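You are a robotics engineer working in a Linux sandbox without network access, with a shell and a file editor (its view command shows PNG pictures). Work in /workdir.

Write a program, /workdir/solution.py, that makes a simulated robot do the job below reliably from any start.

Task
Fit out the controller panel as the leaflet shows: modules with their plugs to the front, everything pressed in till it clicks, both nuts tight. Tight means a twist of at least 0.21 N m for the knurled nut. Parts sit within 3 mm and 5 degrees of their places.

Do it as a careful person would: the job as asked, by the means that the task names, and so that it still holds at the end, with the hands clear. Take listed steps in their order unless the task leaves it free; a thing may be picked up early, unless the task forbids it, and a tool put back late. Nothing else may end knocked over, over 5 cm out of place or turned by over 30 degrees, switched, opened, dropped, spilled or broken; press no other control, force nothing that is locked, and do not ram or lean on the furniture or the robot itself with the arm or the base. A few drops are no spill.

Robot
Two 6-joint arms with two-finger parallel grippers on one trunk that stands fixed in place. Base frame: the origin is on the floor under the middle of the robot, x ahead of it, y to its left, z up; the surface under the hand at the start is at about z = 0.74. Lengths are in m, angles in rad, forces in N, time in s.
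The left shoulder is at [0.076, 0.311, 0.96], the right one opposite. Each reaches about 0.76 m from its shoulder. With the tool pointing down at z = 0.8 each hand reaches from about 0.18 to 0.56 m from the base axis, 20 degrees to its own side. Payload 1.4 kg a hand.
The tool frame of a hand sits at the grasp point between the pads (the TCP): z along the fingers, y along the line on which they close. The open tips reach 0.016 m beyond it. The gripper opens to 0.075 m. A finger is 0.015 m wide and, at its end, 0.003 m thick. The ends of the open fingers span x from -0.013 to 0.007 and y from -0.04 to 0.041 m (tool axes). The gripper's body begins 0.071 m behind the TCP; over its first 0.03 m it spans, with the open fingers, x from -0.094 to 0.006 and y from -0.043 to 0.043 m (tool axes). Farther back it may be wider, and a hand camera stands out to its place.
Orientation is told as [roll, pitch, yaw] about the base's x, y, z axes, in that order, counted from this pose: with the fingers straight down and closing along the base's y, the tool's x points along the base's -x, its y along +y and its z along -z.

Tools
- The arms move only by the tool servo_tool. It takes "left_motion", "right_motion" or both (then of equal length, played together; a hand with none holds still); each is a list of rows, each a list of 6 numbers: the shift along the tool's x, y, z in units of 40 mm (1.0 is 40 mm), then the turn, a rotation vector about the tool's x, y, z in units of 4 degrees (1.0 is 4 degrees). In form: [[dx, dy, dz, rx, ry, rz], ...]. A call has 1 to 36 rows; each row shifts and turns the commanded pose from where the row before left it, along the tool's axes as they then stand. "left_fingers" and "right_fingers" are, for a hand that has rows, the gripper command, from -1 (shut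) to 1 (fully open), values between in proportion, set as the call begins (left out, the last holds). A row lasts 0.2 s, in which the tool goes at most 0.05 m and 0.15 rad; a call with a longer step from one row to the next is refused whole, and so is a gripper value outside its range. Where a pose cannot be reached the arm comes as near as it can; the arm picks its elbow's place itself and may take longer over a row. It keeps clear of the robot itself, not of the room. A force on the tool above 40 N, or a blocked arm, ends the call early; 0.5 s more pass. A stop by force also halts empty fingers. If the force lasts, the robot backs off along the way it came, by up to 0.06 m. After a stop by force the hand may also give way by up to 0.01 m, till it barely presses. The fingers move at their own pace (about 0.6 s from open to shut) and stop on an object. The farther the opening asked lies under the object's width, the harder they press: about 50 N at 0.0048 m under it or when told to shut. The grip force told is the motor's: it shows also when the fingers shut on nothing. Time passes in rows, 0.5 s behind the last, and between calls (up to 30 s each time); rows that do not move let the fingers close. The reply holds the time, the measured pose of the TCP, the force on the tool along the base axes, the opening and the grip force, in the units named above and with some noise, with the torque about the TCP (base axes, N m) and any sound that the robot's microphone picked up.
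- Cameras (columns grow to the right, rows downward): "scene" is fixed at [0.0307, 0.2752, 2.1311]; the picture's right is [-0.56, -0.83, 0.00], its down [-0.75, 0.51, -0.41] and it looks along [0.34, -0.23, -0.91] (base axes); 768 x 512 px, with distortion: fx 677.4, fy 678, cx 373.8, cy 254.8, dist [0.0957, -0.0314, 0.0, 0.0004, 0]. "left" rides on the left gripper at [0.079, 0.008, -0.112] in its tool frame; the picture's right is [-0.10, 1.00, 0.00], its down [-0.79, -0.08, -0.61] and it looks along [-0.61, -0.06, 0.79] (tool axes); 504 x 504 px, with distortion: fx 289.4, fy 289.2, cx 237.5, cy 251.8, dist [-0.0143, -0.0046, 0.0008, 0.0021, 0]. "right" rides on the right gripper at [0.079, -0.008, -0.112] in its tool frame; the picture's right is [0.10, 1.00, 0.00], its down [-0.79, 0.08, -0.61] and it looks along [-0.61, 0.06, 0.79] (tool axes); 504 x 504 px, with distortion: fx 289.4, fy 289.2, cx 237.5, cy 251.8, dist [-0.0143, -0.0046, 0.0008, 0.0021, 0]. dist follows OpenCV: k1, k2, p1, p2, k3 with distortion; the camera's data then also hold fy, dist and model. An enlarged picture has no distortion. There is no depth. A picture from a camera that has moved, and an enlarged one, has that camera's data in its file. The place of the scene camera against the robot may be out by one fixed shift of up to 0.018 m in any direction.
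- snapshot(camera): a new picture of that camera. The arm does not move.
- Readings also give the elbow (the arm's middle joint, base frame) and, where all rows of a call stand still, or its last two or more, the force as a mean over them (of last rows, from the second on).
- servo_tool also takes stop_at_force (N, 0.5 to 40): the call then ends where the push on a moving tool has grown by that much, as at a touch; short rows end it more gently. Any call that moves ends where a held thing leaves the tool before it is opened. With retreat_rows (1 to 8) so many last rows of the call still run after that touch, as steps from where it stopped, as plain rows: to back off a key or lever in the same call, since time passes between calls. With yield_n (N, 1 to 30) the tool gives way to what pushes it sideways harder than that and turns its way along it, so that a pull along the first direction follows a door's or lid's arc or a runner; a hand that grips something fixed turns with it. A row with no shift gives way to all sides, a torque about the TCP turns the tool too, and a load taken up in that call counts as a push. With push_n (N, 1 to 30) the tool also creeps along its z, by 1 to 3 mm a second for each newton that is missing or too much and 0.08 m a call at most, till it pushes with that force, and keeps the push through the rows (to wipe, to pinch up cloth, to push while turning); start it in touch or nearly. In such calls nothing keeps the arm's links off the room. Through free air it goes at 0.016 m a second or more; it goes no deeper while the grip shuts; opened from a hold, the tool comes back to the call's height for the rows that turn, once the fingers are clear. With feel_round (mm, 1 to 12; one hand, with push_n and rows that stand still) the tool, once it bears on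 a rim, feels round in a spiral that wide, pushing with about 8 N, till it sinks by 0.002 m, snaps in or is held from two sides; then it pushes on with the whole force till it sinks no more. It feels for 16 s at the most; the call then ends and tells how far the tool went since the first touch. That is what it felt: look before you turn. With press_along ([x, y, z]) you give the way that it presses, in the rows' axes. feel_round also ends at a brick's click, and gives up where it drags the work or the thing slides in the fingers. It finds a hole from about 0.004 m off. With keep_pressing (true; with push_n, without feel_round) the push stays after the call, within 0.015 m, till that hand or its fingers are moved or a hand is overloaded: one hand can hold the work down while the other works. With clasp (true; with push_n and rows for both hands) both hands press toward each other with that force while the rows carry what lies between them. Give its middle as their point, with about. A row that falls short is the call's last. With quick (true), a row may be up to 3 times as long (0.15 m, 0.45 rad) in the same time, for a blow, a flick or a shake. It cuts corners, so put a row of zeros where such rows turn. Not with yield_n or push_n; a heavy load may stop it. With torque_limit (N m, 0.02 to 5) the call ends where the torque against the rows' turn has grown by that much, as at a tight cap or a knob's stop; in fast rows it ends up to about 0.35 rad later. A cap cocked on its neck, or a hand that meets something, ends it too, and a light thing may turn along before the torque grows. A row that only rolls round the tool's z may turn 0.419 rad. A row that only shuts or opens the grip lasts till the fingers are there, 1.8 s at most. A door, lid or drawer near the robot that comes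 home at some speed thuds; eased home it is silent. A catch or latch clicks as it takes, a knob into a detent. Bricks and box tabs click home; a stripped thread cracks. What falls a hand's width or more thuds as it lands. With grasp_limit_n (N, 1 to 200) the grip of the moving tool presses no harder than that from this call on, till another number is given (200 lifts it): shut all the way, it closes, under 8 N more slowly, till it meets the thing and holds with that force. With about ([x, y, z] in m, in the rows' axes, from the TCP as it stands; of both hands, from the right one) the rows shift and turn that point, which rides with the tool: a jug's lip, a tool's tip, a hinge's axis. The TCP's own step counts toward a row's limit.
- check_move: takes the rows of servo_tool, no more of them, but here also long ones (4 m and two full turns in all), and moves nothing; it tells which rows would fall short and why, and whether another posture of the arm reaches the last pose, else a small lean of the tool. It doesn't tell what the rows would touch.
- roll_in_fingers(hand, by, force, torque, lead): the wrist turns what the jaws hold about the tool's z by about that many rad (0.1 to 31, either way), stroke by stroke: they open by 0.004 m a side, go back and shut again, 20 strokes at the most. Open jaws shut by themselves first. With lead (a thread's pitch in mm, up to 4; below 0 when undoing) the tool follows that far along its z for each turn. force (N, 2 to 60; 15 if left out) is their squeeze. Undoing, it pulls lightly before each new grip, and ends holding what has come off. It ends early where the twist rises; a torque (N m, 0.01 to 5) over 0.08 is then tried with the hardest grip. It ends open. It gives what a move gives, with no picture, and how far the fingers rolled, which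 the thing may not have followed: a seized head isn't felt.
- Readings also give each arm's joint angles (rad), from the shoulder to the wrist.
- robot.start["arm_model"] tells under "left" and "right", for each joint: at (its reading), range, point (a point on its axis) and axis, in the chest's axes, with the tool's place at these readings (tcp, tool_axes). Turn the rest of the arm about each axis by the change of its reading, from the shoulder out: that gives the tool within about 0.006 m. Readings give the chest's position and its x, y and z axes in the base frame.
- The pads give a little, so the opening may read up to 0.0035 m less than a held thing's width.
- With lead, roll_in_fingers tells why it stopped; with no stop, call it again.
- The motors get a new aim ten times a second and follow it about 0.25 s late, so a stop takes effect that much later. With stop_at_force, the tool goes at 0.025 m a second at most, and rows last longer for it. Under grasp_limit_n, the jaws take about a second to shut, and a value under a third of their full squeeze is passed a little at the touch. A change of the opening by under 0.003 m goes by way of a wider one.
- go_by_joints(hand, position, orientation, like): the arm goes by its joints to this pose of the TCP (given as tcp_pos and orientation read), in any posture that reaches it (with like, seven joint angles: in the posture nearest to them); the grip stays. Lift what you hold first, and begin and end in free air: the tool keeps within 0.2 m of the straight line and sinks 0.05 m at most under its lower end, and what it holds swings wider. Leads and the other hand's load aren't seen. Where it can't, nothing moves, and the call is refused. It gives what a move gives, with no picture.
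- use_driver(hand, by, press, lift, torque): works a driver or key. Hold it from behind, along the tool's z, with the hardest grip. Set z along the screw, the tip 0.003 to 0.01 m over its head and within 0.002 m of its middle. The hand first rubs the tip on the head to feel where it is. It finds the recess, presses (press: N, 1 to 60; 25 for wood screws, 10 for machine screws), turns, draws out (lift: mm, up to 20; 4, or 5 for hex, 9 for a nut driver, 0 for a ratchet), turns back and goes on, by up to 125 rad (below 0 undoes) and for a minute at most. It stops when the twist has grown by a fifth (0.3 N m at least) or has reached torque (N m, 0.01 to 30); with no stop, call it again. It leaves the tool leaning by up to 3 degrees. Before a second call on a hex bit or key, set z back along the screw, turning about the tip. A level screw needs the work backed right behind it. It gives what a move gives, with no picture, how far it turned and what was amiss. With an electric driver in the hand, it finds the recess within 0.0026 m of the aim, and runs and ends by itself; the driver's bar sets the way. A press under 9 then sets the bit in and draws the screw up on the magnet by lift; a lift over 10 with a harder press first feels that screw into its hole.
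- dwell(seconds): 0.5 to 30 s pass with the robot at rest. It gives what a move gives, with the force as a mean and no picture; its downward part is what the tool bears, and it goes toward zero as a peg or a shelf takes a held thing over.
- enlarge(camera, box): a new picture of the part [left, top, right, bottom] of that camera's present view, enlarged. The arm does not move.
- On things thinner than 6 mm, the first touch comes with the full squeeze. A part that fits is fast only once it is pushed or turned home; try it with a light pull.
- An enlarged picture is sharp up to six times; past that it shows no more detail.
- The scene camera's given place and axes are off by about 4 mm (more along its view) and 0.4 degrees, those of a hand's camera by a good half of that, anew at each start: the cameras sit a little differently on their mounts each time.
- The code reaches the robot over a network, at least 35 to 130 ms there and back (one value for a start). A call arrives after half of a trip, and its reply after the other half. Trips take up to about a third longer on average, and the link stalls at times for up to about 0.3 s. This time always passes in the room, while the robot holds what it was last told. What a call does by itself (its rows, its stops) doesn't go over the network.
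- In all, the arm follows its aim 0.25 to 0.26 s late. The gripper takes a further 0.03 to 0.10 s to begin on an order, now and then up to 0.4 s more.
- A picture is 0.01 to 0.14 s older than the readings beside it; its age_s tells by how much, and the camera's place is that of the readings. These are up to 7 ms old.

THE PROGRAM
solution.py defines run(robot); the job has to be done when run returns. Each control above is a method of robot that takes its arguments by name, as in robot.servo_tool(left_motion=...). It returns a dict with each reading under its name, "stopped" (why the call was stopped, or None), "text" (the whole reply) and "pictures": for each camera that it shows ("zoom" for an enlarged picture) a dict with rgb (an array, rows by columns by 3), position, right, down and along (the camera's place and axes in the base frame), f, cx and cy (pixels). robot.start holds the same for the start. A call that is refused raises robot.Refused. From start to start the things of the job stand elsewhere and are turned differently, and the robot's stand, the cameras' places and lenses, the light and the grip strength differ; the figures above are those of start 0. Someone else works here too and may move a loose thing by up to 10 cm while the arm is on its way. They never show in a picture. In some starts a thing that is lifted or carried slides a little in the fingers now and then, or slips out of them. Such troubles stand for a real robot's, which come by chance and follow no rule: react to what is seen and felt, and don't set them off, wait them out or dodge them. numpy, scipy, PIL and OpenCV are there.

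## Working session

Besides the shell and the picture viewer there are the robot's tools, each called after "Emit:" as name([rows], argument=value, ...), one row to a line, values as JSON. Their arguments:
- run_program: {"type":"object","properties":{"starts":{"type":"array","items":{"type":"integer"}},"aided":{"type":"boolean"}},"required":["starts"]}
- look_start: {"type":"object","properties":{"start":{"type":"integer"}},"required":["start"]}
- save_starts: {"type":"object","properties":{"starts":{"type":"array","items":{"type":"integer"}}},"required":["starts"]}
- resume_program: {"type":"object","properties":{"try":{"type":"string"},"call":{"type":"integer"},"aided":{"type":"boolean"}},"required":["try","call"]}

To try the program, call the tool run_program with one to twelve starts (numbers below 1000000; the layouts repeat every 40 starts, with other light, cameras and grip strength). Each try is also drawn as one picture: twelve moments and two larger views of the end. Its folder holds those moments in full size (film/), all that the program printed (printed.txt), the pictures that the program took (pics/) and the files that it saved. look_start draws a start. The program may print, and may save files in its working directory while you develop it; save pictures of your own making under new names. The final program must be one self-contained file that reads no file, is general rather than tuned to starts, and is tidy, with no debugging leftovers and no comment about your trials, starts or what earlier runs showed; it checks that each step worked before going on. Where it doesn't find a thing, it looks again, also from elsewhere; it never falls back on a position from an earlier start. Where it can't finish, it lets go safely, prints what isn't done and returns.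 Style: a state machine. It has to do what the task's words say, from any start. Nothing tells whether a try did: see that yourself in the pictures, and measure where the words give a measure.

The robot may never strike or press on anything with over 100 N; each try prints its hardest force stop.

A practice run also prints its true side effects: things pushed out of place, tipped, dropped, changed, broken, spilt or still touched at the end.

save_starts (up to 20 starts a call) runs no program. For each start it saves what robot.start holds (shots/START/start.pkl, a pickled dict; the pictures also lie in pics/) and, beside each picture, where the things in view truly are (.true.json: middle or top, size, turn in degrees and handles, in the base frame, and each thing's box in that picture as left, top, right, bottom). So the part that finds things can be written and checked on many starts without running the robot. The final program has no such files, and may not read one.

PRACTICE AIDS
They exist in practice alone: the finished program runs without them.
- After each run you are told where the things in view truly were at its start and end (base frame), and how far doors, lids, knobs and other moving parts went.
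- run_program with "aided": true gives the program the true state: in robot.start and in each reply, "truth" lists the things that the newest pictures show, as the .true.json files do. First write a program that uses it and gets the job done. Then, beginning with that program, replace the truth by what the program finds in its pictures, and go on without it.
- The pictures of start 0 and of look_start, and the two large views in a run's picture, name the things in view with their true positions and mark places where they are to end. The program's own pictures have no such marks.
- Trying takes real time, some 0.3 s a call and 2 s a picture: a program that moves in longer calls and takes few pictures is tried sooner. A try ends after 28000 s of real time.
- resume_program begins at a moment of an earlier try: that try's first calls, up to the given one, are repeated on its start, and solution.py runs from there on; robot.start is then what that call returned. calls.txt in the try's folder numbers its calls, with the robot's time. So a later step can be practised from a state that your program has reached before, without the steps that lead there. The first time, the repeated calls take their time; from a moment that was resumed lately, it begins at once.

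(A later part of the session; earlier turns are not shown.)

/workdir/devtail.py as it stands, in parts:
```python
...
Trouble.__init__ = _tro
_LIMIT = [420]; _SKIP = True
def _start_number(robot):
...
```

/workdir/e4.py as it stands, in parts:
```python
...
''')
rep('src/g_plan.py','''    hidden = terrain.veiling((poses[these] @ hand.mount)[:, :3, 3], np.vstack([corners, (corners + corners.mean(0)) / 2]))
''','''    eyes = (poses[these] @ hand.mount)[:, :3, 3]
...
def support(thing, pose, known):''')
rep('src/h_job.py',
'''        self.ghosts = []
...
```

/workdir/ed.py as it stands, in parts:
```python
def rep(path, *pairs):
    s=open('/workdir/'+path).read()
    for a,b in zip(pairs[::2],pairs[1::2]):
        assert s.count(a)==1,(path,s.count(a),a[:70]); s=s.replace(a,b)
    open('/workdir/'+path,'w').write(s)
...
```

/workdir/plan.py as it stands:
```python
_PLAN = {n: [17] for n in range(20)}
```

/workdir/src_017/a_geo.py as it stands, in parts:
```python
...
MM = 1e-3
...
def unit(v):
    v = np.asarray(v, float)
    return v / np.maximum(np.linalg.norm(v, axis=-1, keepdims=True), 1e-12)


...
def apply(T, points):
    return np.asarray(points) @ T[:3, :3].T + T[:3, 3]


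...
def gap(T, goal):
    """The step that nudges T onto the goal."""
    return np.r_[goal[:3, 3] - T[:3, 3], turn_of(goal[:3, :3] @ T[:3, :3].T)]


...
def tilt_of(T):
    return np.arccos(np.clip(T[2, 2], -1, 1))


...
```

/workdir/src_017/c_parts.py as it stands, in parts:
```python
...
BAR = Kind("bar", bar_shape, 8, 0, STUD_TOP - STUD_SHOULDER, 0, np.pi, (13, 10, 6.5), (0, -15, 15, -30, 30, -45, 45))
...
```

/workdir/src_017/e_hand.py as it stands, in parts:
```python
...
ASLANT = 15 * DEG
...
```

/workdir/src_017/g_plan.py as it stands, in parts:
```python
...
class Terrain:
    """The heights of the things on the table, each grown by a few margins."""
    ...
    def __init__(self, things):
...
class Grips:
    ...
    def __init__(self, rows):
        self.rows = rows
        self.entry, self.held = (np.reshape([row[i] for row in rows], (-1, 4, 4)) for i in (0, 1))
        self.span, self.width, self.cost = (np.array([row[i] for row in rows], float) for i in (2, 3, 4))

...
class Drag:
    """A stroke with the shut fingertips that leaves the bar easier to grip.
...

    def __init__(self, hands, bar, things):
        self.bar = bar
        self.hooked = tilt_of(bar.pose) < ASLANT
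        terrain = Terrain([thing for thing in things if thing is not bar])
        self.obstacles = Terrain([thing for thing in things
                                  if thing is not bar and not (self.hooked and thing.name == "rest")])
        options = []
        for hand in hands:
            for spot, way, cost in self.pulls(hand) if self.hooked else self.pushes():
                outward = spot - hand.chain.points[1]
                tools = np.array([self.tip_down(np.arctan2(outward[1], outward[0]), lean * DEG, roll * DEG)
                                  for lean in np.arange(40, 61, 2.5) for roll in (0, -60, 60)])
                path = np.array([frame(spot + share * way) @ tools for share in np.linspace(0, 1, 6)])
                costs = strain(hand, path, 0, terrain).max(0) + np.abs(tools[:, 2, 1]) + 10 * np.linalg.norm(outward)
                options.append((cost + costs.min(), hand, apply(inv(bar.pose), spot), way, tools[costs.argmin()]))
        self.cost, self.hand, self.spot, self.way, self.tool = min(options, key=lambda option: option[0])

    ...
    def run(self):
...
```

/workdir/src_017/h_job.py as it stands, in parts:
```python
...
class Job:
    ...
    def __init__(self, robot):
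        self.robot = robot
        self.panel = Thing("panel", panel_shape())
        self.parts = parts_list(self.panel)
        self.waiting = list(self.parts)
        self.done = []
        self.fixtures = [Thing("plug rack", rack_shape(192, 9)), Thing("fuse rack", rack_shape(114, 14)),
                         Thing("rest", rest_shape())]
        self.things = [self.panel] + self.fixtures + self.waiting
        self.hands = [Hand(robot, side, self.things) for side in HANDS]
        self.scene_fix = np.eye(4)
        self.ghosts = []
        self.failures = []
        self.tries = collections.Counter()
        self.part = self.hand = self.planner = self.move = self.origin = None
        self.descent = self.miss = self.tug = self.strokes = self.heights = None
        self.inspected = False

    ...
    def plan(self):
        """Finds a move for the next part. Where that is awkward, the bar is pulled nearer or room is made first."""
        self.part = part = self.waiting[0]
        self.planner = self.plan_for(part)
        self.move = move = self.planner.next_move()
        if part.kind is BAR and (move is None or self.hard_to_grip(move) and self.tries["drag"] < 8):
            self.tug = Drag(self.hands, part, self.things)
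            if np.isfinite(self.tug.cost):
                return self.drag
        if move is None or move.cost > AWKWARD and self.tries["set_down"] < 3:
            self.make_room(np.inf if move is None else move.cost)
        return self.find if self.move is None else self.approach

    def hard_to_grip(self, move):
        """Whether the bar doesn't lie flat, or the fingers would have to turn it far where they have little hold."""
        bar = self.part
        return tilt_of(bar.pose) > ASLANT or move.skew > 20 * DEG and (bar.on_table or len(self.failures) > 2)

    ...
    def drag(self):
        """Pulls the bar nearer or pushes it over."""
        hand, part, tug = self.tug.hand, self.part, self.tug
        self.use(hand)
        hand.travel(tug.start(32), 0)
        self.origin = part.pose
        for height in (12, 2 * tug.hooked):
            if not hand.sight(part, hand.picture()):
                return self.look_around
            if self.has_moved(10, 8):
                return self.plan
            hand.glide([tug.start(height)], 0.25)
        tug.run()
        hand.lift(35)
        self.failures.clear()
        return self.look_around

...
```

```bash
cd /workdir; cat > p1.py <<'EOF'
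from ed import *
rep('src/g_plan.py', '''    def __init__(self, hands, bar, things):
        self.bar = bar
        self.hooked = tilt_of(bar.pose) < ASLANT
        terrain = Terrain([thing for thing in things if thing is not bar])
        self.obstacles = Terrain([thing for thing in things
                                  if thing is not bar and not (self.hooked and thing.name == "rest")])
''', '''    def __init__(self, hands, bar, things, in_vain):
        self.bar, self.origin = bar, bar.pose
        self.hooked = tilt_of(bar.pose) < ASLANT
        terrain = Terrain([thing for thing in things if thing is not bar])
        slides_off = self.hooked and not bar.on_table
        self.obstacles = Terrain([thing for thing in things
                                  if thing is not bar and not (slides_off and thing.name == "rest")])
''', '''                outward = spot - hand.chain.points[1]
''', '''                cost += 2 * sum(np.linalg.norm(apply(tug.origin, tug.spot) - spot) < 25 * MM
                                and unit(tug.way) @ unit(way) > 0.8 for tug in in_vain)
                outward = spot - hand.chain.points[1]
''')
rep('src/h_job.py', '''        if part.kind is BAR and (move is None or self.hard_to_grip(move) and self.tries["drag"] < 8):
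            self.tug = Drag(self.hands, part, self.things)
            if np.isfinite(self.tug.cost):
                return self.drag
''', '''        in_vain = [tug for tug in self.tugs if np.linalg.norm(gap(tug.origin, part.pose)[:3]) < 12 * MM
                   and abs(tilt_of(tug.origin) - tilt_of(part.pose)) < ASLANT]
        if part.kind is BAR and (move is None or self.hard_to_grip(move) and len(in_vain) < 2 and len(self.tugs) < 8):
            self.tug = Drag(self.hands, part, self.things, in_vain)
            if np.isfinite(self.tug.cost):
                return self.drag
''', '''        self.failures = []
''', '''        self.failures = []
        self.tugs = []
''', '''        tug.run()
''', '''        self.tugs.append(tug)
        tug.run()
''')
EOF
python p1.py; cat ed.py; echo '_PLAN = {}' > plan.py; sed -i 's/_LIMIT = \[420\]/_LIMIT = [2700]/' devtail.py; python build.py starts.py plan.py devtail.py; sed -n 1,60p fake.py | head -40
```

```text
def rep(path, *pairs):
    s=open('/workdir/'+path).read()
    for a,b in zip(pairs[::2],pairs[1::2]):
        assert s.count(a)==1,(path,s.count(a),a[:70]); s=s.replace(a,b)
    open('/workdir/'+path,'w').write(s)
def cut(path,a,b,new):
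    s=open('/workdir/'+path).read(); assert s.count(a)==1,(s.count(a),a); i=s.index(a); j=len(s) if b is None else s.index(b,i+1)
    open('/workdir/'+path,'w').write(s[:i]+new+s[j:])
2726 lines
"""A crude stand-in robot (no physics, start pictures only) to catch programming errors before a real try."""
import pickle,json,sys,os,numpy as np,copy
os.makedirs('/tmp/fake',exist_ok=True)
d=pickle.load(open('/workdir/shots/0/start.pkl','rb'));d['truth']=json.load(open('/workdir/shots/0/pics/000_scene.true.json'))['things']
g={};exec(compile(open('/workdir/solution.py').read().replace("open('log.txt'","open('/tmp/fake/log.txt'"),'solution.py','exec'),g);os.chdir('/tmp/fake')
from scipy.spatial.transform import Rotation as Rot
class Robot:
    class Refused(Exception): pass
    def __init__(s):
        s.start=d;s.r={k:v for k,v in d.items()};s.A={h:g['Arm'](s,h) for h in ('left','right')};s.T={h:a.chain.pose(a.q) for h,a in s.A.items()}
    def reply(s,p={}):
        s.r['pictures']=p;s.r['text']='';return dict(s.r)
    def servo_tool(s,**k):
        for h,a in s.A.items():
            rows=k.get(h+'_motion',[]);assert len(rows)<=36
            for r in rows:
                r=np.array(r);assert np.linalg.norm(r[:3])*.04<=.05 and np.linalg.norm(r[3:])*4*np.pi/180<=.15
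                s.T[h]=s.T[h]@g['frame'](r[:3]*.04,g['turn'](r[3:]*4*np.pi/180));s.r['t']+=.2
            a.q=a.chain.inverse(s.T[h])
            if rows and a.chain.slack(a.q)<-.1: print('unreachable',h,a.chain.slack(a.q))
            s.r[h+'_tcp_pos']=s.T[h][:3,3];s.r[h+'_orientation']=Rot.from_matrix(s.T[h][:3,:3]@g['TOOL_DOWN']).as_euler('xyz');s.r[h+'_joint angles']=np.insert(a.q,2,0)
            if h+'_fingers' in k: s.r[h+'_opening']=max(.0375*(k[h+'_fingers']+1),J[0].move.width*1e-3 if J[0].move else 0)
        s.r['t']+=.6
        return s.reply()
    def snapshot(s,camera): return s.reply({camera:dict(d['pictures'][camera])})
    def enlarge(s,camera,box): return s.reply({'zoom':dict(d['pictures'][camera])})
g['SEEN']=-1
_f=g['_find']
def ff(pictures,shape,guess,doubt,pivot,others=(),**k):
    if len(sys.argv)>1:_f(pictures,shape,guess,doubt,pivot,others,**k)
    return g['Fit'](guess,1,100,doubt*.1)
g['_find']=ff
J=[];_ji=g['Job'].__init__
def ji(s,r): _ji(s,r);J.append(s)
g['Job'].__init__=ji
Robot.enlarge=lambda s,camera,box: s.reply({'zoom':dict(d['pictures'][camera])})
_p=g['Descent'].press
def pp(s,*a,**k): _p(s,*a,**k);(s.hand.sounds.append("snap") if a[0]>10 else 0);s.hand.send(s.path[-1]+(s.path[-1]-s.path[-2])*(1 if a[0]>10 or J[0].part.kind.name=="module" else 4))
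g['Descent'].press=pp
_r=g['Descent'].run
```

Emit:
run_program(starts=[0,1,4,5,7,8,9,11,12,13,14,16])

```text
start 0: the program ran to its end; ended at 1623 s after 848 calls; force stops 0; side effects: none; picture: runs/018_start0/film.png
truly, at the start (base frame, m): hold-down bar middle [0.667, -0.255, 0.754], turned -88.0 degrees; power module middle [0.552, 0.254, 0.772], turned -73.0 degrees; processor module middle [0.749, 0.301, 0.772], turned -110.0 degrees; safety module middle [0.672, 0.421, 0.772], turned -97.0 degrees; input module middle [0.653, 0.296, 0.772], turned -75.0 degrees; output module middle [0.612, 0.355, 0.772], turned -103.0 degrees; terminal plug middle [0.48, 0.363, 0.754], turned -90.0 degrees; terminal plug middle [0.48, 0.287, 0.754], turned -90.0 degrees; terminal plug middle [0.48, 0.401, 0.754], turned -90.0 degrees; terminal plug middle [0.48, 0.325, 0.754], turned -90.0 degrees; terminal plug middle [0.48, 0.249, 0.754], turned -90.0 degrees; plug-in relay middle [0.459, -0.154, 0.76], turned -67.0 degrees; plug-in relay middle [0.382, -0.127, 0.76], turned -108.0 degrees; plug-in relay middle [0.455, -0.246, 0.76], turned -84.0 degrees; plug-in relay middle [0.4, -0.228, 0.76], turned -112.0 degrees; blade fuse middle [0.565, -0.225, 0.759], turned -90.0 degrees
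truly, at the end (base frame, m): hold-down bar middle [0.526, 0.08, 0.798], turned -90.0 degrees; power module middle [0.617, 0.092, 0.779], turned -90.0 degrees; processor module middle [0.617, 0.061, 0.779], turned -90.0 degrees; safety module middle [0.617, 0.03, 0.779], turned -90.0 degrees; input module middle [0.617, -0.001, 0.779], turned -90.0 degrees; output module middle [0.617, -0.032, 0.779], turned -91.0 degrees; terminal plug middle [0.605, 0.092, 0.816], turned -91.0 degrees; terminal plug middle [0.605, 0.061, 0.816], turned -91.0 degrees; terminal plug middle [0.605, 0.031, 0.816], turned -90.0 degrees; terminal plug middle [0.605, -0.001, 0.816], turned -89.0 degrees; terminal plug middle [0.604, -0.032, 0.816], turned -89.0 degrees; plug-in relay middle [0.527, 0.125, 0.774], turned -90.0 degrees; plug-in relay middle [0.527, 0.096, 0.775], turned 90.0 degrees; plug-in relay middle [0.527, 0.036, 0.775], turned -90.0 degrees; plug-in relay middle [0.527, 0.066, 0.775], turned -90.0 degrees; blade fuse middle [0.527, -0.042, 0.767], turned -90.0 degrees
screw: stopped in row 17 (left hand): the held thing left the tool; the commanded pose is now the measured one
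screw: stopped in row 21 (left hand): the held thing left the tool; the commanded pose is now the measured one
screw: stopped in row 14 (left hand): the held thing left the tool; the commanded pose is now the measured one
screw: stopped in row 14 (left hand): the held thing left the tool; the commanded pose is now the measured one
screw: stopped in row 18 (left hand): the held thing left the tool; the commanded pose is now the measured one
The panel is fitted out.

start 1: the program ran to its end; ended at 1546 s after 852 calls; force stops 0; side effects: none; picture: runs/018_start1/film.png
truly, at the start (base frame, m): hold-down bar middle [0.671, -0.246, 0.751], turned -128.0 degrees; power module middle [0.563, 0.234, 0.772], turned -113.0 degrees; processor module middle [0.645, 0.38, 0.772], turned -77.0 degrees; safety module middle [0.564, 0.386, 0.772], turned -81.0 degrees; input module middle [0.665, 0.291, 0.772], turned -71.0 degrees; output module middle [0.672, 0.228, 0.772], turned -113.0 degrees; terminal plug middle [0.48, 0.363, 0.754], turned -90.0 degrees; terminal plug middle [0.48, 0.401, 0.754], turned -90.0 degrees; terminal plug middle [0.48, 0.325, 0.754], turned -90.0 degrees; plug-in relay middle [0.458, -0.147, 0.76], turned -67.0 degrees; plug-in relay middle [0.361, -0.141, 0.76], turned -77.0 degrees; plug-in relay middle [0.43, -0.321, 0.76], turned -114.0 degrees; plug-in relay middle [0.508, -0.332, 0.76], turned -48.0 degrees; blade fuse middle [0.565, -0.225, 0.759], turned -90.0 degrees; blade fuse middle [0.565, -0.263, 0.759], turned -90.0 degrees; blade fuse middle [0.565, -0.187, 0.759], turned -90.0 degrees
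truly, at the end (base frame, m): hold-down bar middle [0.527, 0.081, 0.798], turned -90.0 degrees; power module middle [0.617, 0.092, 0.779], turned -90.0 degrees; processor module middle [0.617, 0.061, 0.779], turned -90.0 degrees; safety module middle [0.617, 0.03, 0.779], turned -91.0 degrees; input module middle [0.617, -0.001, 0.779], turned -90.0 degrees; output module middle [0.617, -0.032, 0.779], turned -90.0 degrees; terminal plug middle [0.605, 0.093, 0.816], turned -90.0 degrees; terminal plug middle [0.605, 0.061, 0.816], turned -90.0 degrees; terminal plug middle [0.605, 0.03, 0.816], turned -90.0 degrees; terminal plug middle [0.605, -0.001, 0.816], turned -90.0 degrees; terminal plug middle [0.605, -0.032, 0.816], turned -89.0 degrees; plug-in relay middle [0.527, 0.126, 0.774], turned -90.0 degrees; plug-in relay middle [0.527, 0.096, 0.774], turned -90.0 degrees; plug-in relay middle [0.527, 0.036, 0.774], turned -90.0 degrees; plug-in relay middle [0.527, 0.066, 0.775], turned 90.0 degrees; blade fuse middle [0.527, -0.042, 0.767], turned -90.0 degrees
hover: the part slipped out of the fingers
screw: out of reach
screw: out of reach
The panel is fitted out.

start 4: the program ran to its end; ended at 1378 s after 734 calls; force stops 0; side effects: none; picture: runs/018_start4/film.png
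truly, at the start (base frame, m): hold-down bar middle [0.773, -0.217, 0.744], turned -97.0 degrees; power module middle [0.562, 0.242, 0.772], turned -58.0 degrees; processor module middle [0.671, 0.325, 0.772], turned -123.0 degrees; safety module middle [0.553, 0.399, 0.772], turned -89.0 degrees; input module middle [0.658, 0.233, 0.772], turned -81.0 degrees; output module middle [0.593, 0.325, 0.772], turned -121.0 degrees; terminal plug middle [0.48, 0.363, 0.754], turned -90.0 degrees; terminal plug middle [0.48, 0.287, 0.754], turned -90.0 degrees; terminal plug middle [0.48, 0.401, 0.754], turned -90.0 degrees; terminal plug middle [0.48, 0.325, 0.754], turned -90.0 degrees; terminal plug middle [0.48, 0.249, 0.754], turned -90.0 degrees; plug-in relay middle [0.436, -0.053, 0.76], turned -103.0 degrees; plug-in relay middle [0.426, -0.223, 0.76], turned -114.0 degrees; plug-in relay middle [0.51, -0.245, 0.76], turned -85.0 degrees; plug-in relay middle [0.454, -0.373, 0.76], turned -55.0 degrees; blade fuse middle [0.565, -0.225, 0.759], turned -90.0 degrees
truly, at the end (base frame, m): hold-down bar middle [0.527, 0.082, 0.798], turned -90.0 degrees; power module middle [0.617, 0.092, 0.779], turned -90.0 degrees; processor module middle [0.617, 0.061, 0.779], turned -90.0 degrees; safety module middle [0.617, 0.03, 0.779], turned -90.0 degrees; input module middle [0.617, -0.001, 0.779], turned -90.0 degrees; output module middle [0.617, -0.032, 0.779], turned -90.0 degrees; terminal plug middle [0.605, 0.092, 0.816], turned -91.0 degrees; terminal plug middle [0.605, 0.061, 0.816], turned -91.0 degrees; terminal plug middle [0.605, 0.031, 0.816], turned -90.0 degrees; terminal plug middle [0.605, -0.001, 0.816], turned -90.0 degrees; terminal plug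 middle [0.605, -0.032, 0.816], turned -90.0 degrees; plug-in relay middle [0.527, 0.126, 0.774], turned -90.0 degrees; plug-in relay middle [0.527, 0.066, 0.775], turned -90.0 degrees; plug-in relay middle [0.527, 0.036, 0.774], turned -90.0 degrees; plug-in relay middle [0.527, 0.096, 0.775], turned 90.0 degrees; blade fuse middle [0.527, -0.042, 0.767], turned -90.0 degrees
The panel is fitted out.

start 5: the program ran to its end; ended at 1447 s after 792 calls; force stops 0; side effects: none; picture: runs/018_start5/film.png
truly, at the start (base frame, m): hold-down bar middle [0.667, -0.255, 0.754], turned -87.0 degrees; power module middle [0.557, 0.247, 0.772], turned -106.0 degrees; processor module middle [0.659, 0.318, 0.772], turned -86.0 degrees; safety module middle [0.579, 0.42, 0.772], turned -51.0 degrees; input module middle [0.648, 0.234, 0.772], turned -93.0 degrees; output module middle [0.563, 0.31, 0.772], turned -98.0 degrees; terminal plug middle [0.48, 0.363, 0.754], turned -90.0 degrees; terminal plug middle [0.48, 0.287, 0.754], turned -90.0 degrees; terminal plug middle [0.48, 0.401, 0.754], turned -90.0 degrees; terminal plug middle [0.48, 0.325, 0.754], turned -90.0 degrees; terminal plug middle [0.48, 0.249, 0.754], turned -90.0 degrees; plug-in relay middle [0.455, -0.176, 0.76], turned -74.0 degrees; plug-in relay middle [0.418, -0.13, 0.76], turned -104.0 degrees; plug-in relay middle [0.44, -0.264, 0.76], turned -86.0 degrees; plug-in relay middle [0.393, -0.215, 0.76], turned -89.0 degrees; blade fuse middle [0.565, -0.225, 0.759], turned -90.0 degrees
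truly, at the end (base frame, m): hold-down bar middle [0.527, 0.082, 0.798], turned -90.0 degrees; power module middle [0.617, 0.092, 0.779], turned -90.0 degrees; processor module middle [0.617, 0.061, 0.779], turned -90.0 degrees; safety module middle [0.617, 0.03, 0.779], turned -90.0 degrees; input module middle [0.617, -0.001, 0.779], turned -90.0 degrees; output module middle [0.617, -0.032, 0.779], turned -90.0 degrees; terminal plug middle [0.605, 0.092, 0.816], turned -91.0 degrees; terminal plug middle [0.605, 0.062, 0.816], turned -91.0 degrees; terminal plug middle [0.604, 0.031, 0.816], turned -90.0 degrees; terminal plug middle [0.604, -0.001, 0.816], turned -90.0 degrees; terminal plug middle [0.604, -0.032, 0.817], turned -89.0 degrees; plug-in relay middle [0.527, 0.036, 0.774], turned -90.0 degrees; plug-in relay middle [0.527, 0.096, 0.774], turned -90.0 degrees; plug-in relay middle [0.527, 0.126, 0.775], turned -90.0 degrees; plug-in relay middle [0.527, 0.066, 0.775], turned -90.0 degrees; blade fuse middle [0.527, -0.042, 0.767], turned -90.0 degrees
The panel is fitted out.

start 7: the program ran to its end; ended at 1484 s after 800 calls; force stops 0; side effects: none; picture: runs/018_start7/film.png
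truly, at the start (base frame, m): hold-down bar middle [0.673, -0.257, 0.754], turned -88.0 degrees; power module middle [0.582, 0.238, 0.772], turned -63.0 degrees; processor module middle [0.758, 0.283, 0.772], turned -84.0 degrees; safety module middle [0.623, 0.405, 0.772], turned -83.0 degrees; input module middle [0.746, 0.211, 0.772], turned -113.0 degrees; output module middle [0.567, 0.315, 0.772], turned -127.0 degrees; terminal plug middle [0.48, 0.363, 0.754], turned -90.0 degrees; terminal plug middle [0.48, 0.287, 0.754], turned -90.0 degrees; terminal plug middle [0.48, 0.401, 0.754], turned -90.0 degrees; terminal plug middle [0.48, 0.325, 0.754], turned -90.0 degrees; terminal plug middle [0.48, 0.249, 0.754], turned -90.0 degrees; plug-in relay middle [0.445, -0.084, 0.76], turned -104.0 degrees; plug-in relay middle [0.485, -0.171, 0.76], turned -117.0 degrees; plug-in relay middle [0.465, -0.25, 0.76], turned -111.0 degrees; plug-in relay middle [0.382, -0.241, 0.76], turned -100.0 degrees; blade fuse middle [0.565, -0.225, 0.759], turned -90.0 degrees
truly, at the end (base frame, m): hold-down bar middle [0.527, 0.08, 0.798], turned -90.0 degrees; power module middle [0.617, 0.092, 0.779], turned -90.0 degrees; processor module middle [0.617, 0.061, 0.779], turned -90.0 degrees; safety module middle [0.617, 0.03, 0.779], turned -90.0 degrees; input module middle [0.617, -0.001, 0.779], turned -90.0 degrees; output module middle [0.617, -0.032, 0.779], turned -89.0 degrees; terminal plug middle [0.605, 0.093, 0.816], turned -90.0 degrees; terminal plug middle [0.605, 0.061, 0.816], turned -91.0 degrees; terminal plug middle [0.605, 0.03, 0.816], turned -90.0 degrees; terminal plug middle [0.605, -0.001, 0.816], turned -90.0 degrees; terminal plug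 middle [0.605, -0.033, 0.816], turned -89.0 degrees; plug-in relay middle [0.527, 0.126, 0.775], turned -90.0 degrees; plug-in relay middle [0.527, 0.066, 0.774], turned -90.0 degrees; plug-in relay middle [0.527, 0.036, 0.774], turned 90.0 degrees; plug-in relay middle [0.527, 0.096, 0.774], turned -89.0 degrees; blade fuse middle [0.527, -0.042, 0.767], turned -90.0 degrees
The panel is fitted out.

start 8: the program ran to its end; ended at 1344 s after 754 calls; force stops 0; side effects: none; picture: runs/018_start8/film.png
truly, at the start (base frame, m): hold-down bar middle [0.676, -0.254, 0.754], turned -97.0 degrees; power module middle [0.586, 0.238, 0.772], turned -76.0 degrees; processor module middle [0.723, 0.335, 0.772], turned -113.0 degrees; safety module middle [0.615, 0.371, 0.772], turned -105.0 degrees; input module middle [0.693, 0.248, 0.772], turned -77.0 degrees; output module middle [0.559, 0.313, 0.772], turned -102.0 degrees; terminal plug middle [0.48, 0.363, 0.754], turned -90.0 degrees; terminal plug middle [0.48, 0.287, 0.754], turned -90.0 degrees; terminal plug middle [0.48, 0.401, 0.754], turned -90.0 degrees; terminal plug middle [0.48, 0.325, 0.754], turned -90.0 degrees; plug-in relay middle [0.388, -0.125, 0.76], turned -109.0 degrees; plug-in relay middle [0.481, -0.169, 0.76], turned -110.0 degrees; plug-in relay middle [0.427, -0.309, 0.76], turned -86.0 degrees; plug-in relay middle [0.351, -0.306, 0.76], turned -52.0 degrees; blade fuse middle [0.565, -0.225, 0.759], turned -90.0 degrees; blade fuse middle [0.565, -0.263, 0.759], turned -90.0 degrees
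truly, at the end (base frame, m): hold-down bar middle [0.526, 0.08, 0.798], turned -90.0 degrees; power module middle [0.617, 0.092, 0.779], turned -90.0 degrees; processor module middle [0.617, 0.061, 0.779], turned -90.0 degrees; safety module middle [0.617, 0.03, 0.779], turned -90.0 degrees; input module middle [0.617, -0.001, 0.779], turned -90.0 degrees; output module middle [0.617, -0.032, 0.779], turned -90.0 degrees; terminal plug middle [0.605, 0.093, 0.816], turned -91.0 degrees; terminal plug middle [0.605, 0.061, 0.816], turned -91.0 degrees; terminal plug middle [0.605, 0.03, 0.816], turned -90.0 degrees; terminal plug middle [0.605, -0.001, 0.816], turned -89.0 degrees; terminal plug middle [0.605, -0.032, 0.816], turned -90.0 degrees; plug-in relay middle [0.527, 0.036, 0.774], turned -90.0 degrees; plug-in relay middle [0.527, 0.066, 0.774], turned -91.0 degrees; plug-in relay middle [0.527, 0.125, 0.775], turned -90.0 degrees; plug-in relay middle [0.527, 0.096, 0.775], turned 90.0 degrees; blade fuse middle [0.527, -0.042, 0.767], turned -90.0 degrees
pick: the part slipped out of the fingers
pick: the part slipped out of the fingers
The panel is fitted out.

start 9: the program ran to its end; ended at 1543 s after 842 calls; force stops 0; side effects: none; picture: runs/018_start9/film.png
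truly, at the start (base frame, m): hold-down bar middle [0.663, -0.273, 0.754], turned -94.0 degrees; power module middle [0.581, 0.237, 0.772], turned -83.0 degrees; processor module middle [0.784, 0.317, 0.772], turned -116.0 degrees; safety module middle [0.644, 0.416, 0.772], turned -47.0 degrees; input module middle [0.745, 0.241, 0.772], turned -117.0 degrees; output module middle [0.561, 0.343, 0.772], turned -101.0 degrees; terminal plug middle [0.48, 0.363, 0.754], turned -90.0 degrees; terminal plug middle [0.48, 0.287, 0.754], turned -90.0 degrees; terminal plug middle [0.48, 0.401, 0.754], turned -90.0 degrees; terminal plug middle [0.48, 0.325, 0.754], turned -90.0 degrees; terminal plug middle [0.48, 0.249, 0.754], turned -90.0 degrees; plug-in relay middle [0.436, -0.117, 0.76], turned -108.0 degrees; plug-in relay middle [0.507, -0.221, 0.76], turned -70.0 degrees; plug-in relay middle [0.441, -0.302, 0.76], turned -83.0 degrees; plug-in relay middle [0.589, -0.386, 0.76], turned -113.0 degrees; blade fuse middle [0.565, -0.225, 0.759], turned -90.0 degrees
truly, at the end (base frame, m): hold-down bar middle [0.527, 0.082, 0.798], turned 90.0 degrees; power module middle [0.617, 0.093, 0.779], turned -90.0 degrees; processor module middle [0.617, 0.061, 0.779], turned -90.0 degrees; safety module middle [0.617, 0.03, 0.779], turned -91.0 degrees; input module middle [0.616, -0.001, 0.78], turned -90.0 degrees; output module middle [0.616, -0.032, 0.78], turned -90.0 degrees; terminal plug middle [0.605, 0.094, 0.816], turned -91.0 degrees; terminal plug middle [0.605, 0.062, 0.816], turned -91.0 degrees; terminal plug middle [0.605, 0.031, 0.816], turned -91.0 degrees; terminal plug middle [0.602, -0.001, 0.816], turned -91.0 degrees; terminal plug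 middle [0.603, -0.032, 0.817], turned -90.0 degrees; plug-in relay middle [0.527, 0.126, 0.774], turned -90.0 degrees; plug-in relay middle [0.527, 0.096, 0.775], turned 90.0 degrees; plug-in relay middle [0.527, 0.036, 0.774], turned 90.0 degrees; plug-in relay middle [0.527, 0.066, 0.774], turned -90.0 degrees; blade fuse middle [0.527, -0.042, 0.767], turned -90.0 degrees
reach_nut: the arm was held up
screw: out of reach
screw: out of reach
screw: out of reach
screw: out of reach
The panel is fitted out.

start 11: the program ran to its end; ended at 1497 s after 814 calls; force stops 2, the hardest at 40 N; side effects: none; picture: runs/018_start11/film.png
truly, at the start (base frame, m): hold-down bar middle [0.647, -0.233, 0.754], turned -91.0 degrees; power module middle [0.568, 0.239, 0.772], turned -106.0 degrees; processor module middle [0.679, 0.363, 0.772], turned -75.0 degrees; safety module middle [0.546, 0.399, 0.772], turned -79.0 degrees; input module middle [0.659, 0.252, 0.772], turned -105.0 degrees; output module middle [0.548, 0.314, 0.772], turned -124.0 degrees; terminal plug middle [0.48, 0.363, 0.754], turned -90.0 degrees; terminal plug middle [0.48, 0.287, 0.754], turned -90.0 degrees; terminal plug middle [0.48, 0.401, 0.754], turned -90.0 degrees; terminal plug middle [0.48, 0.325, 0.754], turned -90.0 degrees; plug-in relay middle [0.448, -0.158, 0.76], turned -81.0 degrees; plug-in relay middle [0.5, -0.224, 0.76], turned -76.0 degrees; plug-in relay middle [0.356, -0.203, 0.76], turned -116.0 degrees; plug-in relay middle [0.529, -0.317, 0.76], turned -104.0 degrees; blade fuse middle [0.565, -0.225, 0.759], turned -90.0 degrees; blade fuse middle [0.565, -0.263, 0.759], turned -90.0 degrees
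truly, at the end (base frame, m): hold-down bar middle [0.527, 0.081, 0.798], turned 90.0 degrees; power module middle [0.617, 0.092, 0.779], turned -90.0 degrees; processor module middle [0.617, 0.061, 0.779], turned -90.0 degrees; safety module middle [0.617, 0.031, 0.78], turned -90.0 degrees; input module middle [0.617, -0.001, 0.779], turned -90.0 degrees; output module middle [0.617, -0.032, 0.779], turned -90.0 degrees; terminal plug middle [0.605, 0.092, 0.816], turned -91.0 degrees; terminal plug middle [0.605, 0.062, 0.816], turned -90.0 degrees; terminal plug middle [0.604, 0.032, 0.817], turned -91.0 degrees; terminal plug middle [0.604, -0.001, 0.816], turned -90.0 degrees; terminal plug middle [0.604, -0.032, 0.816], turned -90.0 degrees; plug-in relay middle [0.527, 0.036, 0.774], turned -90.0 degrees; plug-in relay middle [0.527, 0.066, 0.775], turned 90.0 degrees; plug-in relay middle [0.527, 0.126, 0.774], turned -90.0 degrees; plug-in relay middle [0.527, 0.096, 0.775], turned -89.0 degrees; blade fuse middle [0.527, -0.042, 0.767], turned -90.0 degrees
push: stopped in row 9 (left hand): the force on the tool passed its limit at 40 N (the readings are from after the stop); the commanded pose is now the measured one
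drag: stopped in row 6 (right hand): the force on the tool passed its limit at 40 N (the readings are from after the stop); the commanded pose is now the measured one
pick: the part slipped out of the fingers
screw: stopped in row 16 (left hand): the held thing left the tool; the commanded pose is now the measured one
The panel is fitted out.

start 12: the program ran to its end; ended at 2366 s after 1114 calls; force stops 2, the hardest at 40 N; side effects: none; picture: runs/018_start12/film.png
truly, at the start (base frame, m): hold-down bar middle [0.67, -0.152, 0.751], turned -111.0 degrees; power module middle [0.547, 0.236, 0.772], turned -107.0 degrees; processor module middle [0.731, 0.318, 0.772], turned -107.0 degrees; safety module middle [0.637, 0.38, 0.772], turned -94.0 degrees; input module middle [0.703, 0.252, 0.772], turned -84.0 degrees; output module middle [0.626, 0.22, 0.772], turned -92.0 degrees; terminal plug middle [0.48, 0.363, 0.754], turned -90.0 degrees; terminal plug middle [0.48, 0.287, 0.754], turned -90.0 degrees; terminal plug middle [0.48, 0.401, 0.754], turned -90.0 degrees; terminal plug middle [0.48, 0.325, 0.754], turned -90.0 degrees; terminal plug middle [0.48, 0.249, 0.754], turned -90.0 degrees; plug-in relay middle [0.437, -0.136, 0.76], turned -130.0 degrees; plug-in relay middle [0.499, -0.224, 0.76], turned -79.0 degrees; plug-in relay middle [0.373, -0.238, 0.76], turned -102.0 degrees; plug-in relay middle [0.492, -0.361, 0.76], turned -83.0 degrees; blade fuse middle [0.565, -0.225, 0.759], turned -90.0 degrees
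truly, at the end (base frame, m): hold-down bar middle [0.527, 0.082, 0.798], turned -90.0 degrees; power module middle [0.617, 0.092, 0.779], turned -90.0 degrees; processor module middle [0.729, 0.28, 0.754], turned -87.0 degrees; safety module middle [0.617, 0.03, 0.779], turned -90.0 degrees; input module middle [0.71, 0.188, 0.754], turned -75.0 degrees; output module middle [0.617, -0.032, 0.779], turned -90.0 degrees; terminal plug middle [0.48, 0.363, 0.754], turned -90.0 degrees; terminal plug middle [0.605, 0.092, 0.816], turned 91.0 degrees; terminal plug middle [0.604, 0.03, 0.816], turned -89.0 degrees; terminal plug middle [0.48, 0.325, 0.754], turned -90.0 degrees; terminal plug middle [0.605, -0.032, 0.816], turned -90.0 degrees; plug-in relay middle [0.527, 0.126, 0.774], turned -90.0 degrees; plug-in relay middle [0.527, 0.066, 0.774], turned 89.0 degrees; plug-in relay middle [0.527, 0.036, 0.774], turned -90.0 degrees; plug-in relay middle [0.527, 0.095, 0.774], turned -91.0 degrees; blade fuse middle [0.527, -0.042, 0.767], turned -90.0 degrees
hover: the part slipped out of the fingers
gave up on white module
pick: the part slipped out of the fingers
gave up on blue module
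land: stopped in row 8 (left hand): the force on the tool passed its limit at 40 N (the readings are from after the stop); the commanded pose is now the measured one
push: stopped in row 6 (left hand): the force on the tool passed its limit at 40 N (the readings are from after the stop); the commanded pose is now the measured one
screw: stopped in row 18 (left hand): the held thing left the tool; the commanded pose is now the measured one
The panel is fitted out.

start 13: the program ran to its end; ended at 1386 s after 782 calls; force stops 0; side effects: none; picture: runs/018_start13/film.png
truly, at the start (base frame, m): hold-down bar middle [0.667, -0.271, 0.754], turned -87.0 degrees; power module middle [0.564, 0.254, 0.772], turned -110.0 degrees; processor module middle [0.668, 0.356, 0.772], turned -76.0 degrees; safety module middle [0.571, 0.382, 0.772], turned -120.0 degrees; input module middle [0.69, 0.268, 0.772], turned -104.0 degrees; output module middle [0.569, 0.317, 0.772], turned -93.0 degrees; terminal plug middle [0.48, 0.363, 0.754], turned -90.0 degrees; terminal plug middle [0.48, 0.287, 0.754], turned -90.0 degrees; terminal plug middle [0.48, 0.401, 0.754], turned -90.0 degrees; terminal plug middle [0.48, 0.325, 0.754], turned -90.0 degrees; terminal plug middle [0.48, 0.249, 0.754], turned -90.0 degrees; plug-in relay middle [0.5, -0.176, 0.76], turned -60.0 degrees; plug-in relay middle [0.491, -0.223, 0.76], turned -104.0 degrees; plug-in relay middle [0.427, -0.269, 0.76], turned -99.0 degrees; plug-in relay middle [0.525, -0.314, 0.76], turned -50.0 degrees; blade fuse middle [0.565, -0.225, 0.759], turned -90.0 degrees
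truly, at the end (base frame, m): hold-down bar middle [0.526, 0.081, 0.798], turned -90.0 degrees; power module middle [0.617, 0.093, 0.779], turned -90.0 degrees; processor module middle [0.617, 0.061, 0.779], turned -90.0 degrees; safety module middle [0.617, 0.03, 0.779], turned -90.0 degrees; input module middle [0.617, -0.001, 0.779], turned -90.0 degrees; output module middle [0.617, -0.032, 0.779], turned -90.0 degrees; terminal plug middle [0.605, 0.094, 0.816], turned -91.0 degrees; terminal plug middle [0.605, 0.061, 0.816], turned -90.0 degrees; terminal plug middle [0.605, 0.031, 0.816], turned -90.0 degrees; terminal plug middle [0.605, -0.002, 0.816], turned -91.0 degrees; terminal plug middle [0.605, -0.032, 0.816], turned -89.0 degrees; plug-in relay middle [0.527, 0.036, 0.775], turned 91.0 degrees; plug-in relay middle [0.527, 0.066, 0.775], turned -89.0 degrees; plug-in relay middle [0.527, 0.126, 0.775], turned -91.0 degrees; plug-in relay middle [0.527, 0.096, 0.774], turned 90.0 degrees; blade fuse middle [0.527, -0.042, 0.767], turned -90.0 degrees
screw: stopped in row 14 (left hand): the held thing left the tool; the commanded pose is now the measured one
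reach_nut: the arm was held up
The panel is fitted out.

start 14: the program ran to its end; ended at 1532 s after 835 calls; force stops 0; side effects: none; picture: runs/018_start14/film.png
truly, at the start (base frame, m): hold-down bar middle [0.667, -0.253, 0.754], turned -94.0 degrees; power module middle [0.549, 0.262, 0.772], turned -103.0 degrees; processor module middle [0.777, 0.315, 0.772], turned -70.0 degrees; safety module middle [0.651, 0.356, 0.772], turned -60.0 degrees; input module middle [0.753, 0.228, 0.772], turned -85.0 degrees; output module middle [0.664, 0.238, 0.772], turned -73.0 degrees; terminal plug middle [0.48, 0.363, 0.754], turned -90.0 degrees; terminal plug middle [0.48, 0.287, 0.754], turned -90.0 degrees; terminal plug middle [0.48, 0.401, 0.754], turned -90.0 degrees; terminal plug middle [0.48, 0.325, 0.754], turned -90.0 degrees; terminal plug middle [0.48, 0.249, 0.754], turned -90.0 degrees; plug-in relay middle [0.402, -0.072, 0.76], turned -98.0 degrees; plug-in relay middle [0.382, -0.164, 0.76], turned -126.0 degrees; plug-in relay middle [0.436, -0.316, 0.76], turned -114.0 degrees; plug-in relay middle [0.491, -0.363, 0.76], turned -85.0 degrees; blade fuse middle [0.565, -0.225, 0.759], turned -90.0 degrees
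truly, at the end (base frame, m): hold-down bar middle [0.526, 0.081, 0.798], turned -90.0 degrees; power module middle [0.617, 0.092, 0.779], turned -90.0 degrees; processor module middle [0.617, 0.061, 0.779], turned -91.0 degrees; safety module middle [0.617, 0.03, 0.779], turned -90.0 degrees; input module middle [0.617, 0.0, 0.78], turned -90.0 degrees; output module middle [0.617, -0.032, 0.779], turned -90.0 degrees; terminal plug middle [0.605, 0.092, 0.816], turned -91.0 degrees; terminal plug middle [0.604, 0.061, 0.816], turned -91.0 degrees; terminal plug middle [0.605, 0.031, 0.816], turned -91.0 degrees; terminal plug middle [0.604, 0.001, 0.817], turned -89.0 degrees; terminal plug middle [0.604, -0.033, 0.817], turned -89.0 degrees; plug-in relay middle [0.527, 0.126, 0.775], turned -90.0 degrees; plug-in relay middle [0.527, 0.066, 0.775], turned -90.0 degrees; plug-in relay middle [0.527, 0.036, 0.774], turned -90.0 degrees; plug-in relay middle [0.527, 0.096, 0.775], turned 90.0 degrees; blade fuse middle [0.527, -0.042, 0.767], turned -90.0 degrees
screw: stopped in row 19 (left hand): the held thing left the tool; the commanded pose is now the measured one
The panel is fitted out.

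start 16: the program ran to its end; ended at 1317 s after 726 calls; force stops 0; side effects: none; picture: runs/018_start16/film.png
truly, at the start (base frame, m): hold-down bar middle [0.664, -0.238, 0.754], turned -85.0 degrees; power module middle [0.565, 0.251, 0.772], turned -104.0 degrees; processor module middle [0.76, 0.216, 0.772], turned -106.0 degrees; safety module middle [0.637, 0.376, 0.772], turned -99.0 degrees; input module middle [0.673, 0.298, 0.772], turned -76.0 degrees; output module middle [0.555, 0.31, 0.772], turned -99.0 degrees; terminal plug middle [0.48, 0.363, 0.754], turned -90.0 degrees; terminal plug middle [0.48, 0.287, 0.754], turned -90.0 degrees; terminal plug middle [0.48, 0.401, 0.754], turned -90.0 degrees; terminal plug middle [0.48, 0.325, 0.754], turned -90.0 degrees; terminal plug middle [0.48, 0.249, 0.754], turned -90.0 degrees; plug-in relay middle [0.42, -0.178, 0.76], turned -97.0 degrees; plug-in relay middle [0.458, -0.224, 0.76], turned -123.0 degrees; plug-in relay middle [0.578, -0.331, 0.76], turned -101.0 degrees; plug-in relay middle [0.428, -0.346, 0.76], turned -70.0 degrees; blade fuse middle [0.565, -0.225, 0.759], turned -90.0 degrees
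truly, at the end (base frame, m): hold-down bar middle [0.526, 0.082, 0.798], turned -90.0 degrees; power module middle [0.617, 0.092, 0.779], turned -90.0 degrees; processor module middle [0.617, 0.061, 0.779], turned -90.0 degrees; safety module middle [0.617, 0.03, 0.779], turned -91.0 degrees; input module middle [0.617, -0.001, 0.779], turned -90.0 degrees; output module middle [0.616, -0.032, 0.78], turned -90.0 degrees; terminal plug middle [0.605, 0.093, 0.816], turned -91.0 degrees; terminal plug middle [0.605, 0.062, 0.816], turned -91.0 degrees; terminal plug middle [0.604, 0.031, 0.816], turned -91.0 degrees; terminal plug middle [0.605, -0.001, 0.816], turned -89.0 degrees; terminal plug middle [0.603, -0.032, 0.817], turned -89.0 degrees; plug-in relay middle [0.527, 0.126, 0.774], turned -90.0 degrees; plug-in relay middle [0.527, 0.065, 0.774], turned -90.0 degrees; plug-in relay middle [0.527, 0.036, 0.775], turned -90.0 degrees; plug-in relay middle [0.527, 0.096, 0.775], turned 90.0 degrees; blade fuse middle [0.527, -0.042, 0.767], turned -90.0 degrees
The panel is fitted out.
finish: the arm was held up
```

View /workdir/runs/018_start0/film.png

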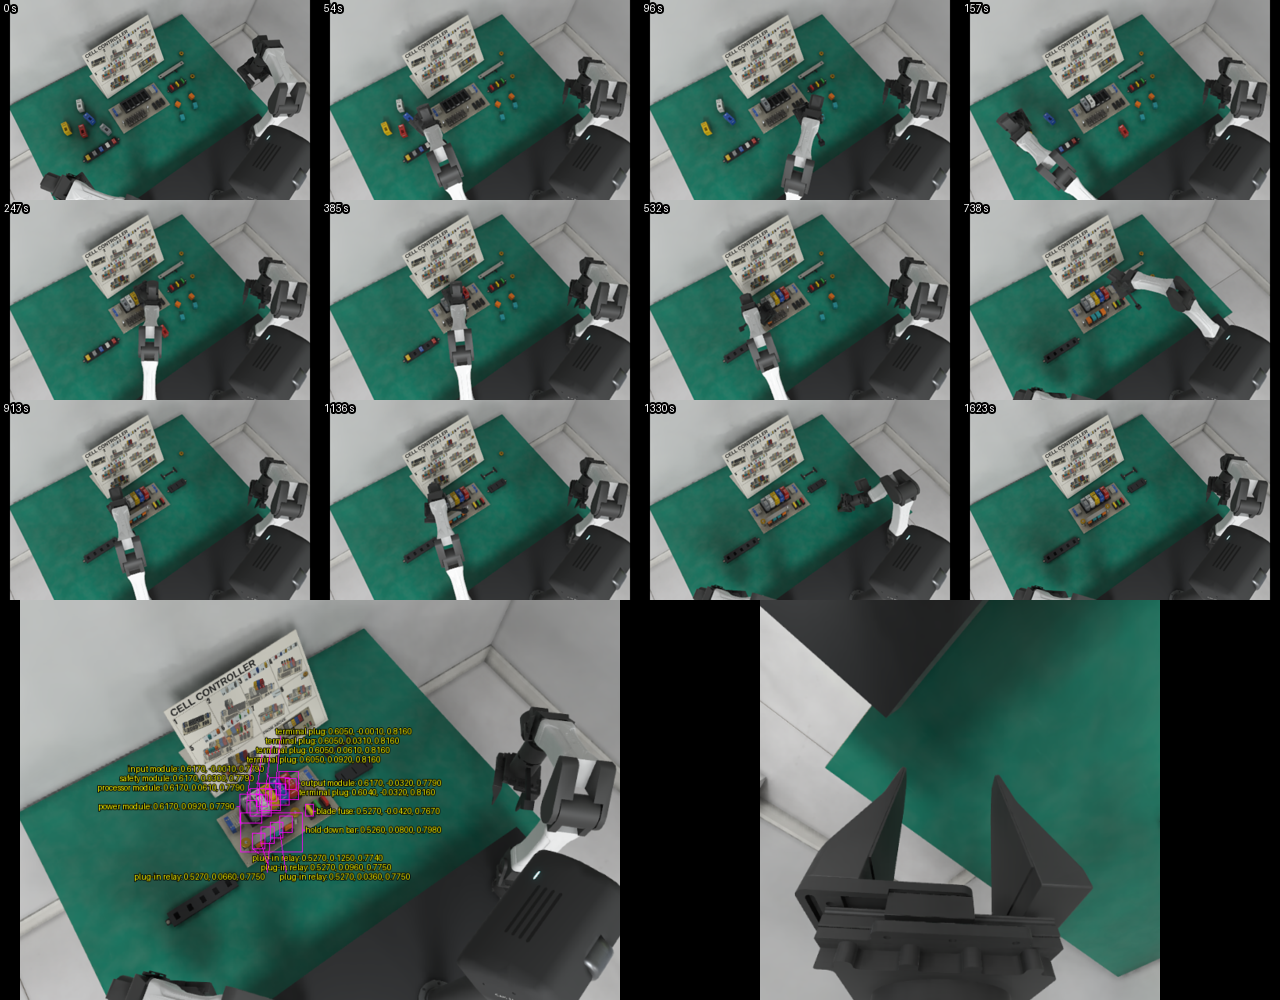

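```bash
cd /workdir; cp -r src src_018; grep -v "fit#\|search " runs/018_start12/log.txt | cut -c1-200 | awk '/white module/{f=1} f' | head -130
```

```text
[56 151s]     white module None
[56 151s]     cpu 21s
[56 151s] == choose 
[56 151s] == plan grey module
[56 151s]     grey module left lean 35 from -17 to -0 tip [ 0.  0. 44.] skew 0 seat dz 0 cost 0.4
[56 151s] == approach grey module
[60 161s] == pick grey module
[66 169s]     opening 27.5 hold vs plan [-1.2 -0.9 -0.7 -1.1  0.   0.1]
[66 169s] == carry grey module
[66 169s]     grey module left lean 35 to -1 tip [ 1.  0. 45.] skew 0 seat dz 0 cost 0.0
[66 169s] == hover grey module
[71 176s] == land grey module
[73 179s]     in place [-0.8  0.   7.1  0.6  0.2  0.1]
[73 179s]     miss [-0.8  0.  -2.9  0.6  0.2  0.1] F [ 3.1 -2.4  3.9]
[73 179s] == push grey module
[74 182s]    >> servo_tool None heard: snap
[74 182s]     pressed l lean 35 asked 16.0 step [-0. -0. -8.] got [ 7.6 -4.3 -2.2] moved [-0.5  0.5 -7.  -0.5 -0.2  0. ]
[74 182s]     read [-1.8 -0.1 -0.7 -0.2  0.3  0.1]
[75 182s]     in place [-1.   0.1  0.5  0.1  0.2  0.3]
[75 182s] == let_go grey module
[78 186s] == check grey module
[79 186s]     off seat [-0.8  0.1  0.7 -0.2 -0.3  0.3]
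[79 186s] == fitted grey module
[79 186s]     errors ('l', array([-17.,  12.,   7.,  62., -70.,  51.]), array([17., 22.,  0.])) ('r', array([ -5.,   0., -14., -28.,   7.,  54.]), array([-10.,  13.,   1.]))
[79 186s] == choose grey module
[79 186s] == find white module
[87 191s]     white module None
[87 191s]     cpu 11s
[87 191s] == tour white module
[116 283s]     white module None
[116 283s]     cpu 17s
[116 283s] == choose white module
[116 283s] == find white module
[124 287s]     white module None
[124 287s]     cpu 17s
[124 287s] == tour white module
[132 324s]     white module [729. 327. 740.   0.  -0. -17.]
[132 324s]     cpu 6s
[132 324s] == choose white module
[132 324s] == plan white module
[132 324s]     white module left lean 45 from -17 to -0 tip [ 1.  0. 50.] skew 0 seat dz 6 cost 4.6
[132 324s] == approach white module
[135 331s] == plan white module
[135 331s]     white module left lean 50 from 2 to -0 tip [ 5.  0. 44.] skew 20 seat dz 6 cost 5.2
[135 331s] == approach white module
[138 335s] == pick white module
[144 343s]     opening 28.4 hold vs plan [  5.1   2.  -15.2   1.    0.1   2.4]
[144 343s] == carry white module
[144 343s]     white module left lean 50 to -3 tip [-0. -1. 59.] skew 0 seat dz 6 cost 1.7
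[144 343s] == hover white module
[145 344s]    >> servo_tool stopped in row 1 (left hand): the held thing left the tool; the commanded pose is now the measured one stopped in row 1 (left hand): the held thing left the tool; the comma
[145 344s]     TROUBLE the part slipped out of the fingers
[145 344s] == recover white module
[148 348s] == choose white module
[148 348s] == find white module
[156 353s]     white module [726. 319. 754.  90.   4.   4.]
[156 353s]     cpu 15s
[156 353s] == tour white module
[156 353s]     white module [726. 319. 754.  90.   4.   4.]
[156 353s] == choose white module
[156 353s] == plan white module
[156 353s]     blue module left lean 50 from 5 to -150 tip [ 2. -6. 37.] skew 0 stand [360.  240.  768.  -90.7  52.4  90.7] cost 8.5
[156 353s]     cpu 13s
[156 353s] == approach blue module
[159 388s] == pick blue module
[166 397s] == plan blue module
[166 397s]     blue module left lean 45 from 5 to -150 tip [ 2. -3. 37.] skew 0 stand [360.  240.  768.  -90.7  52.4  90.7] cost 9.5
[166 397s]     cpu 12s
[166 397s] == approach blue module
[169 414s] == pick blue module
[176 423s] == plan blue module
[176 423s]     blue module left lean 45 from 5 to -150 tip [ 2. -3. 37.] skew 0 stand [360.  240.  768.  -90.7  52.4  90.7] cost 10.5
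[176 423s]     cpu 13s
[176 423s] == approach blue module
[179 440s] == pick blue module
[184 447s] == plan blue module
[184 447s]     blue module left lean 45 from 5 to -150 tip [ 2. -3. 37.] skew 0 stand [360.  240.  768.  -90.7  52.4  90.7] cost 11.5
[184 447s]     cpu 13s
[184 447s] == approach blue module
[187 464s] == pick blue module
[194 473s] == plan blue module
[194 473s]     blue module left lean 45 from 4 to -150 tip [ 2. -3. 37.] skew 0 stand [360.  240.  768.  -90.7  52.4  90.7] cost 12.5
[194 473s]     cpu 15s
[194 473s] == approach blue module
[197 492s] == pick blue module
[202 499s] == plan blue module
[202 499s]     blue module left lean 45 from 4 to -150 tip [ 2. -3. 37.] skew 0 stand [360.  240.  768.  -90.7  52.4  90.7] cost 13.5
[202 499s]     cpu 13s
[202 499s] == approach blue module
[205 516s] == pick blue module
[212 525s] == plan blue module
[212 525s]     blue module left lean 55 from -16 to -150 tip [-18.   0.  37.] skew 20 stand [360.  240.  768.  -90.7  52.4  90.7] cost 14.2
[212 525s]     cpu 11s
[212 525s] == approach blue module
[215 540s] == pick blue module
[220 548s] == plan blue module
[220 548s]     blue module left lean 45 from 4 to -150 tip [ 2. -3. 37.] skew 0 stand [360.  240.  768.  -90.7  52.4  90.7] cost 14.5
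[220 548s]     cpu 10s
[220 548s] == approach blue module
[223 562s] == pick blue module
[228 570s] == plan blue module
[228 570s]     blue module left lean 55 from -16 to -150 tip [-18.   0.  37.] skew 20 stand [360.  240.  768.  -90.7  52.4  90.7] cost 15.3
[228 570s]     cpu 11s
[228 570s] == approach blue module
[231 585s] == pick blue module
[239 596s] == look_around blue module
[241 599s]     blue module [721. 243. 754.  90.  -9.  -9.]
[241 599s] == choose blue module
[241 599s] == plan white module
[241 599s]     blue module left lean 45 from 9 to -150 tip [ 2. -3. 37.] skew 20 stand [360.  240.  768.  -90.7  52.4  90.7] cost 9.6
[241 599s]     cpu 11s
[241 599s] == approach blue module
[244 616s] == pick blue module
[252 627s] == look_around blue module
[254 630s]     blue module [708. 238. 754.  90.   7.   7.]
[254 630s] == choose blue module
[254 630s] == finish white module
[254 630s] !!!! GIVING UP on white module
[256 634s] == choose white module
[256 634s] == plan yellow module
[256 634s]     yellow module left lean 40 from -4 to -0 tip [ 2.  0. 44.] skew 0 seat dz 0 cost 0.5
[256 634s] == approach yellow module
[259 639s] == pick yellow module
[265 646s]     opening 27.5 hold vs plan [-0.7 -0.4 -0.7 -0.5  0.1 -0.1]
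[265 646s] == carry yellow module
[265 646s]     yellow module left lean 40 to -0 tip [ 2.  0. 45.] skew 0 seat dz 0 cost 0.0
[265 646s] == hover yellow module
[270 654s] == land yellow module
[272 657s]     in place [-0.5  0.1  6.1 -0.3  0.  -0.3]
[272 657s]     miss [-0.5  0.1 -3.9 -0.3  0.  -0.3] F [-5.3  4.2  4.1]
```

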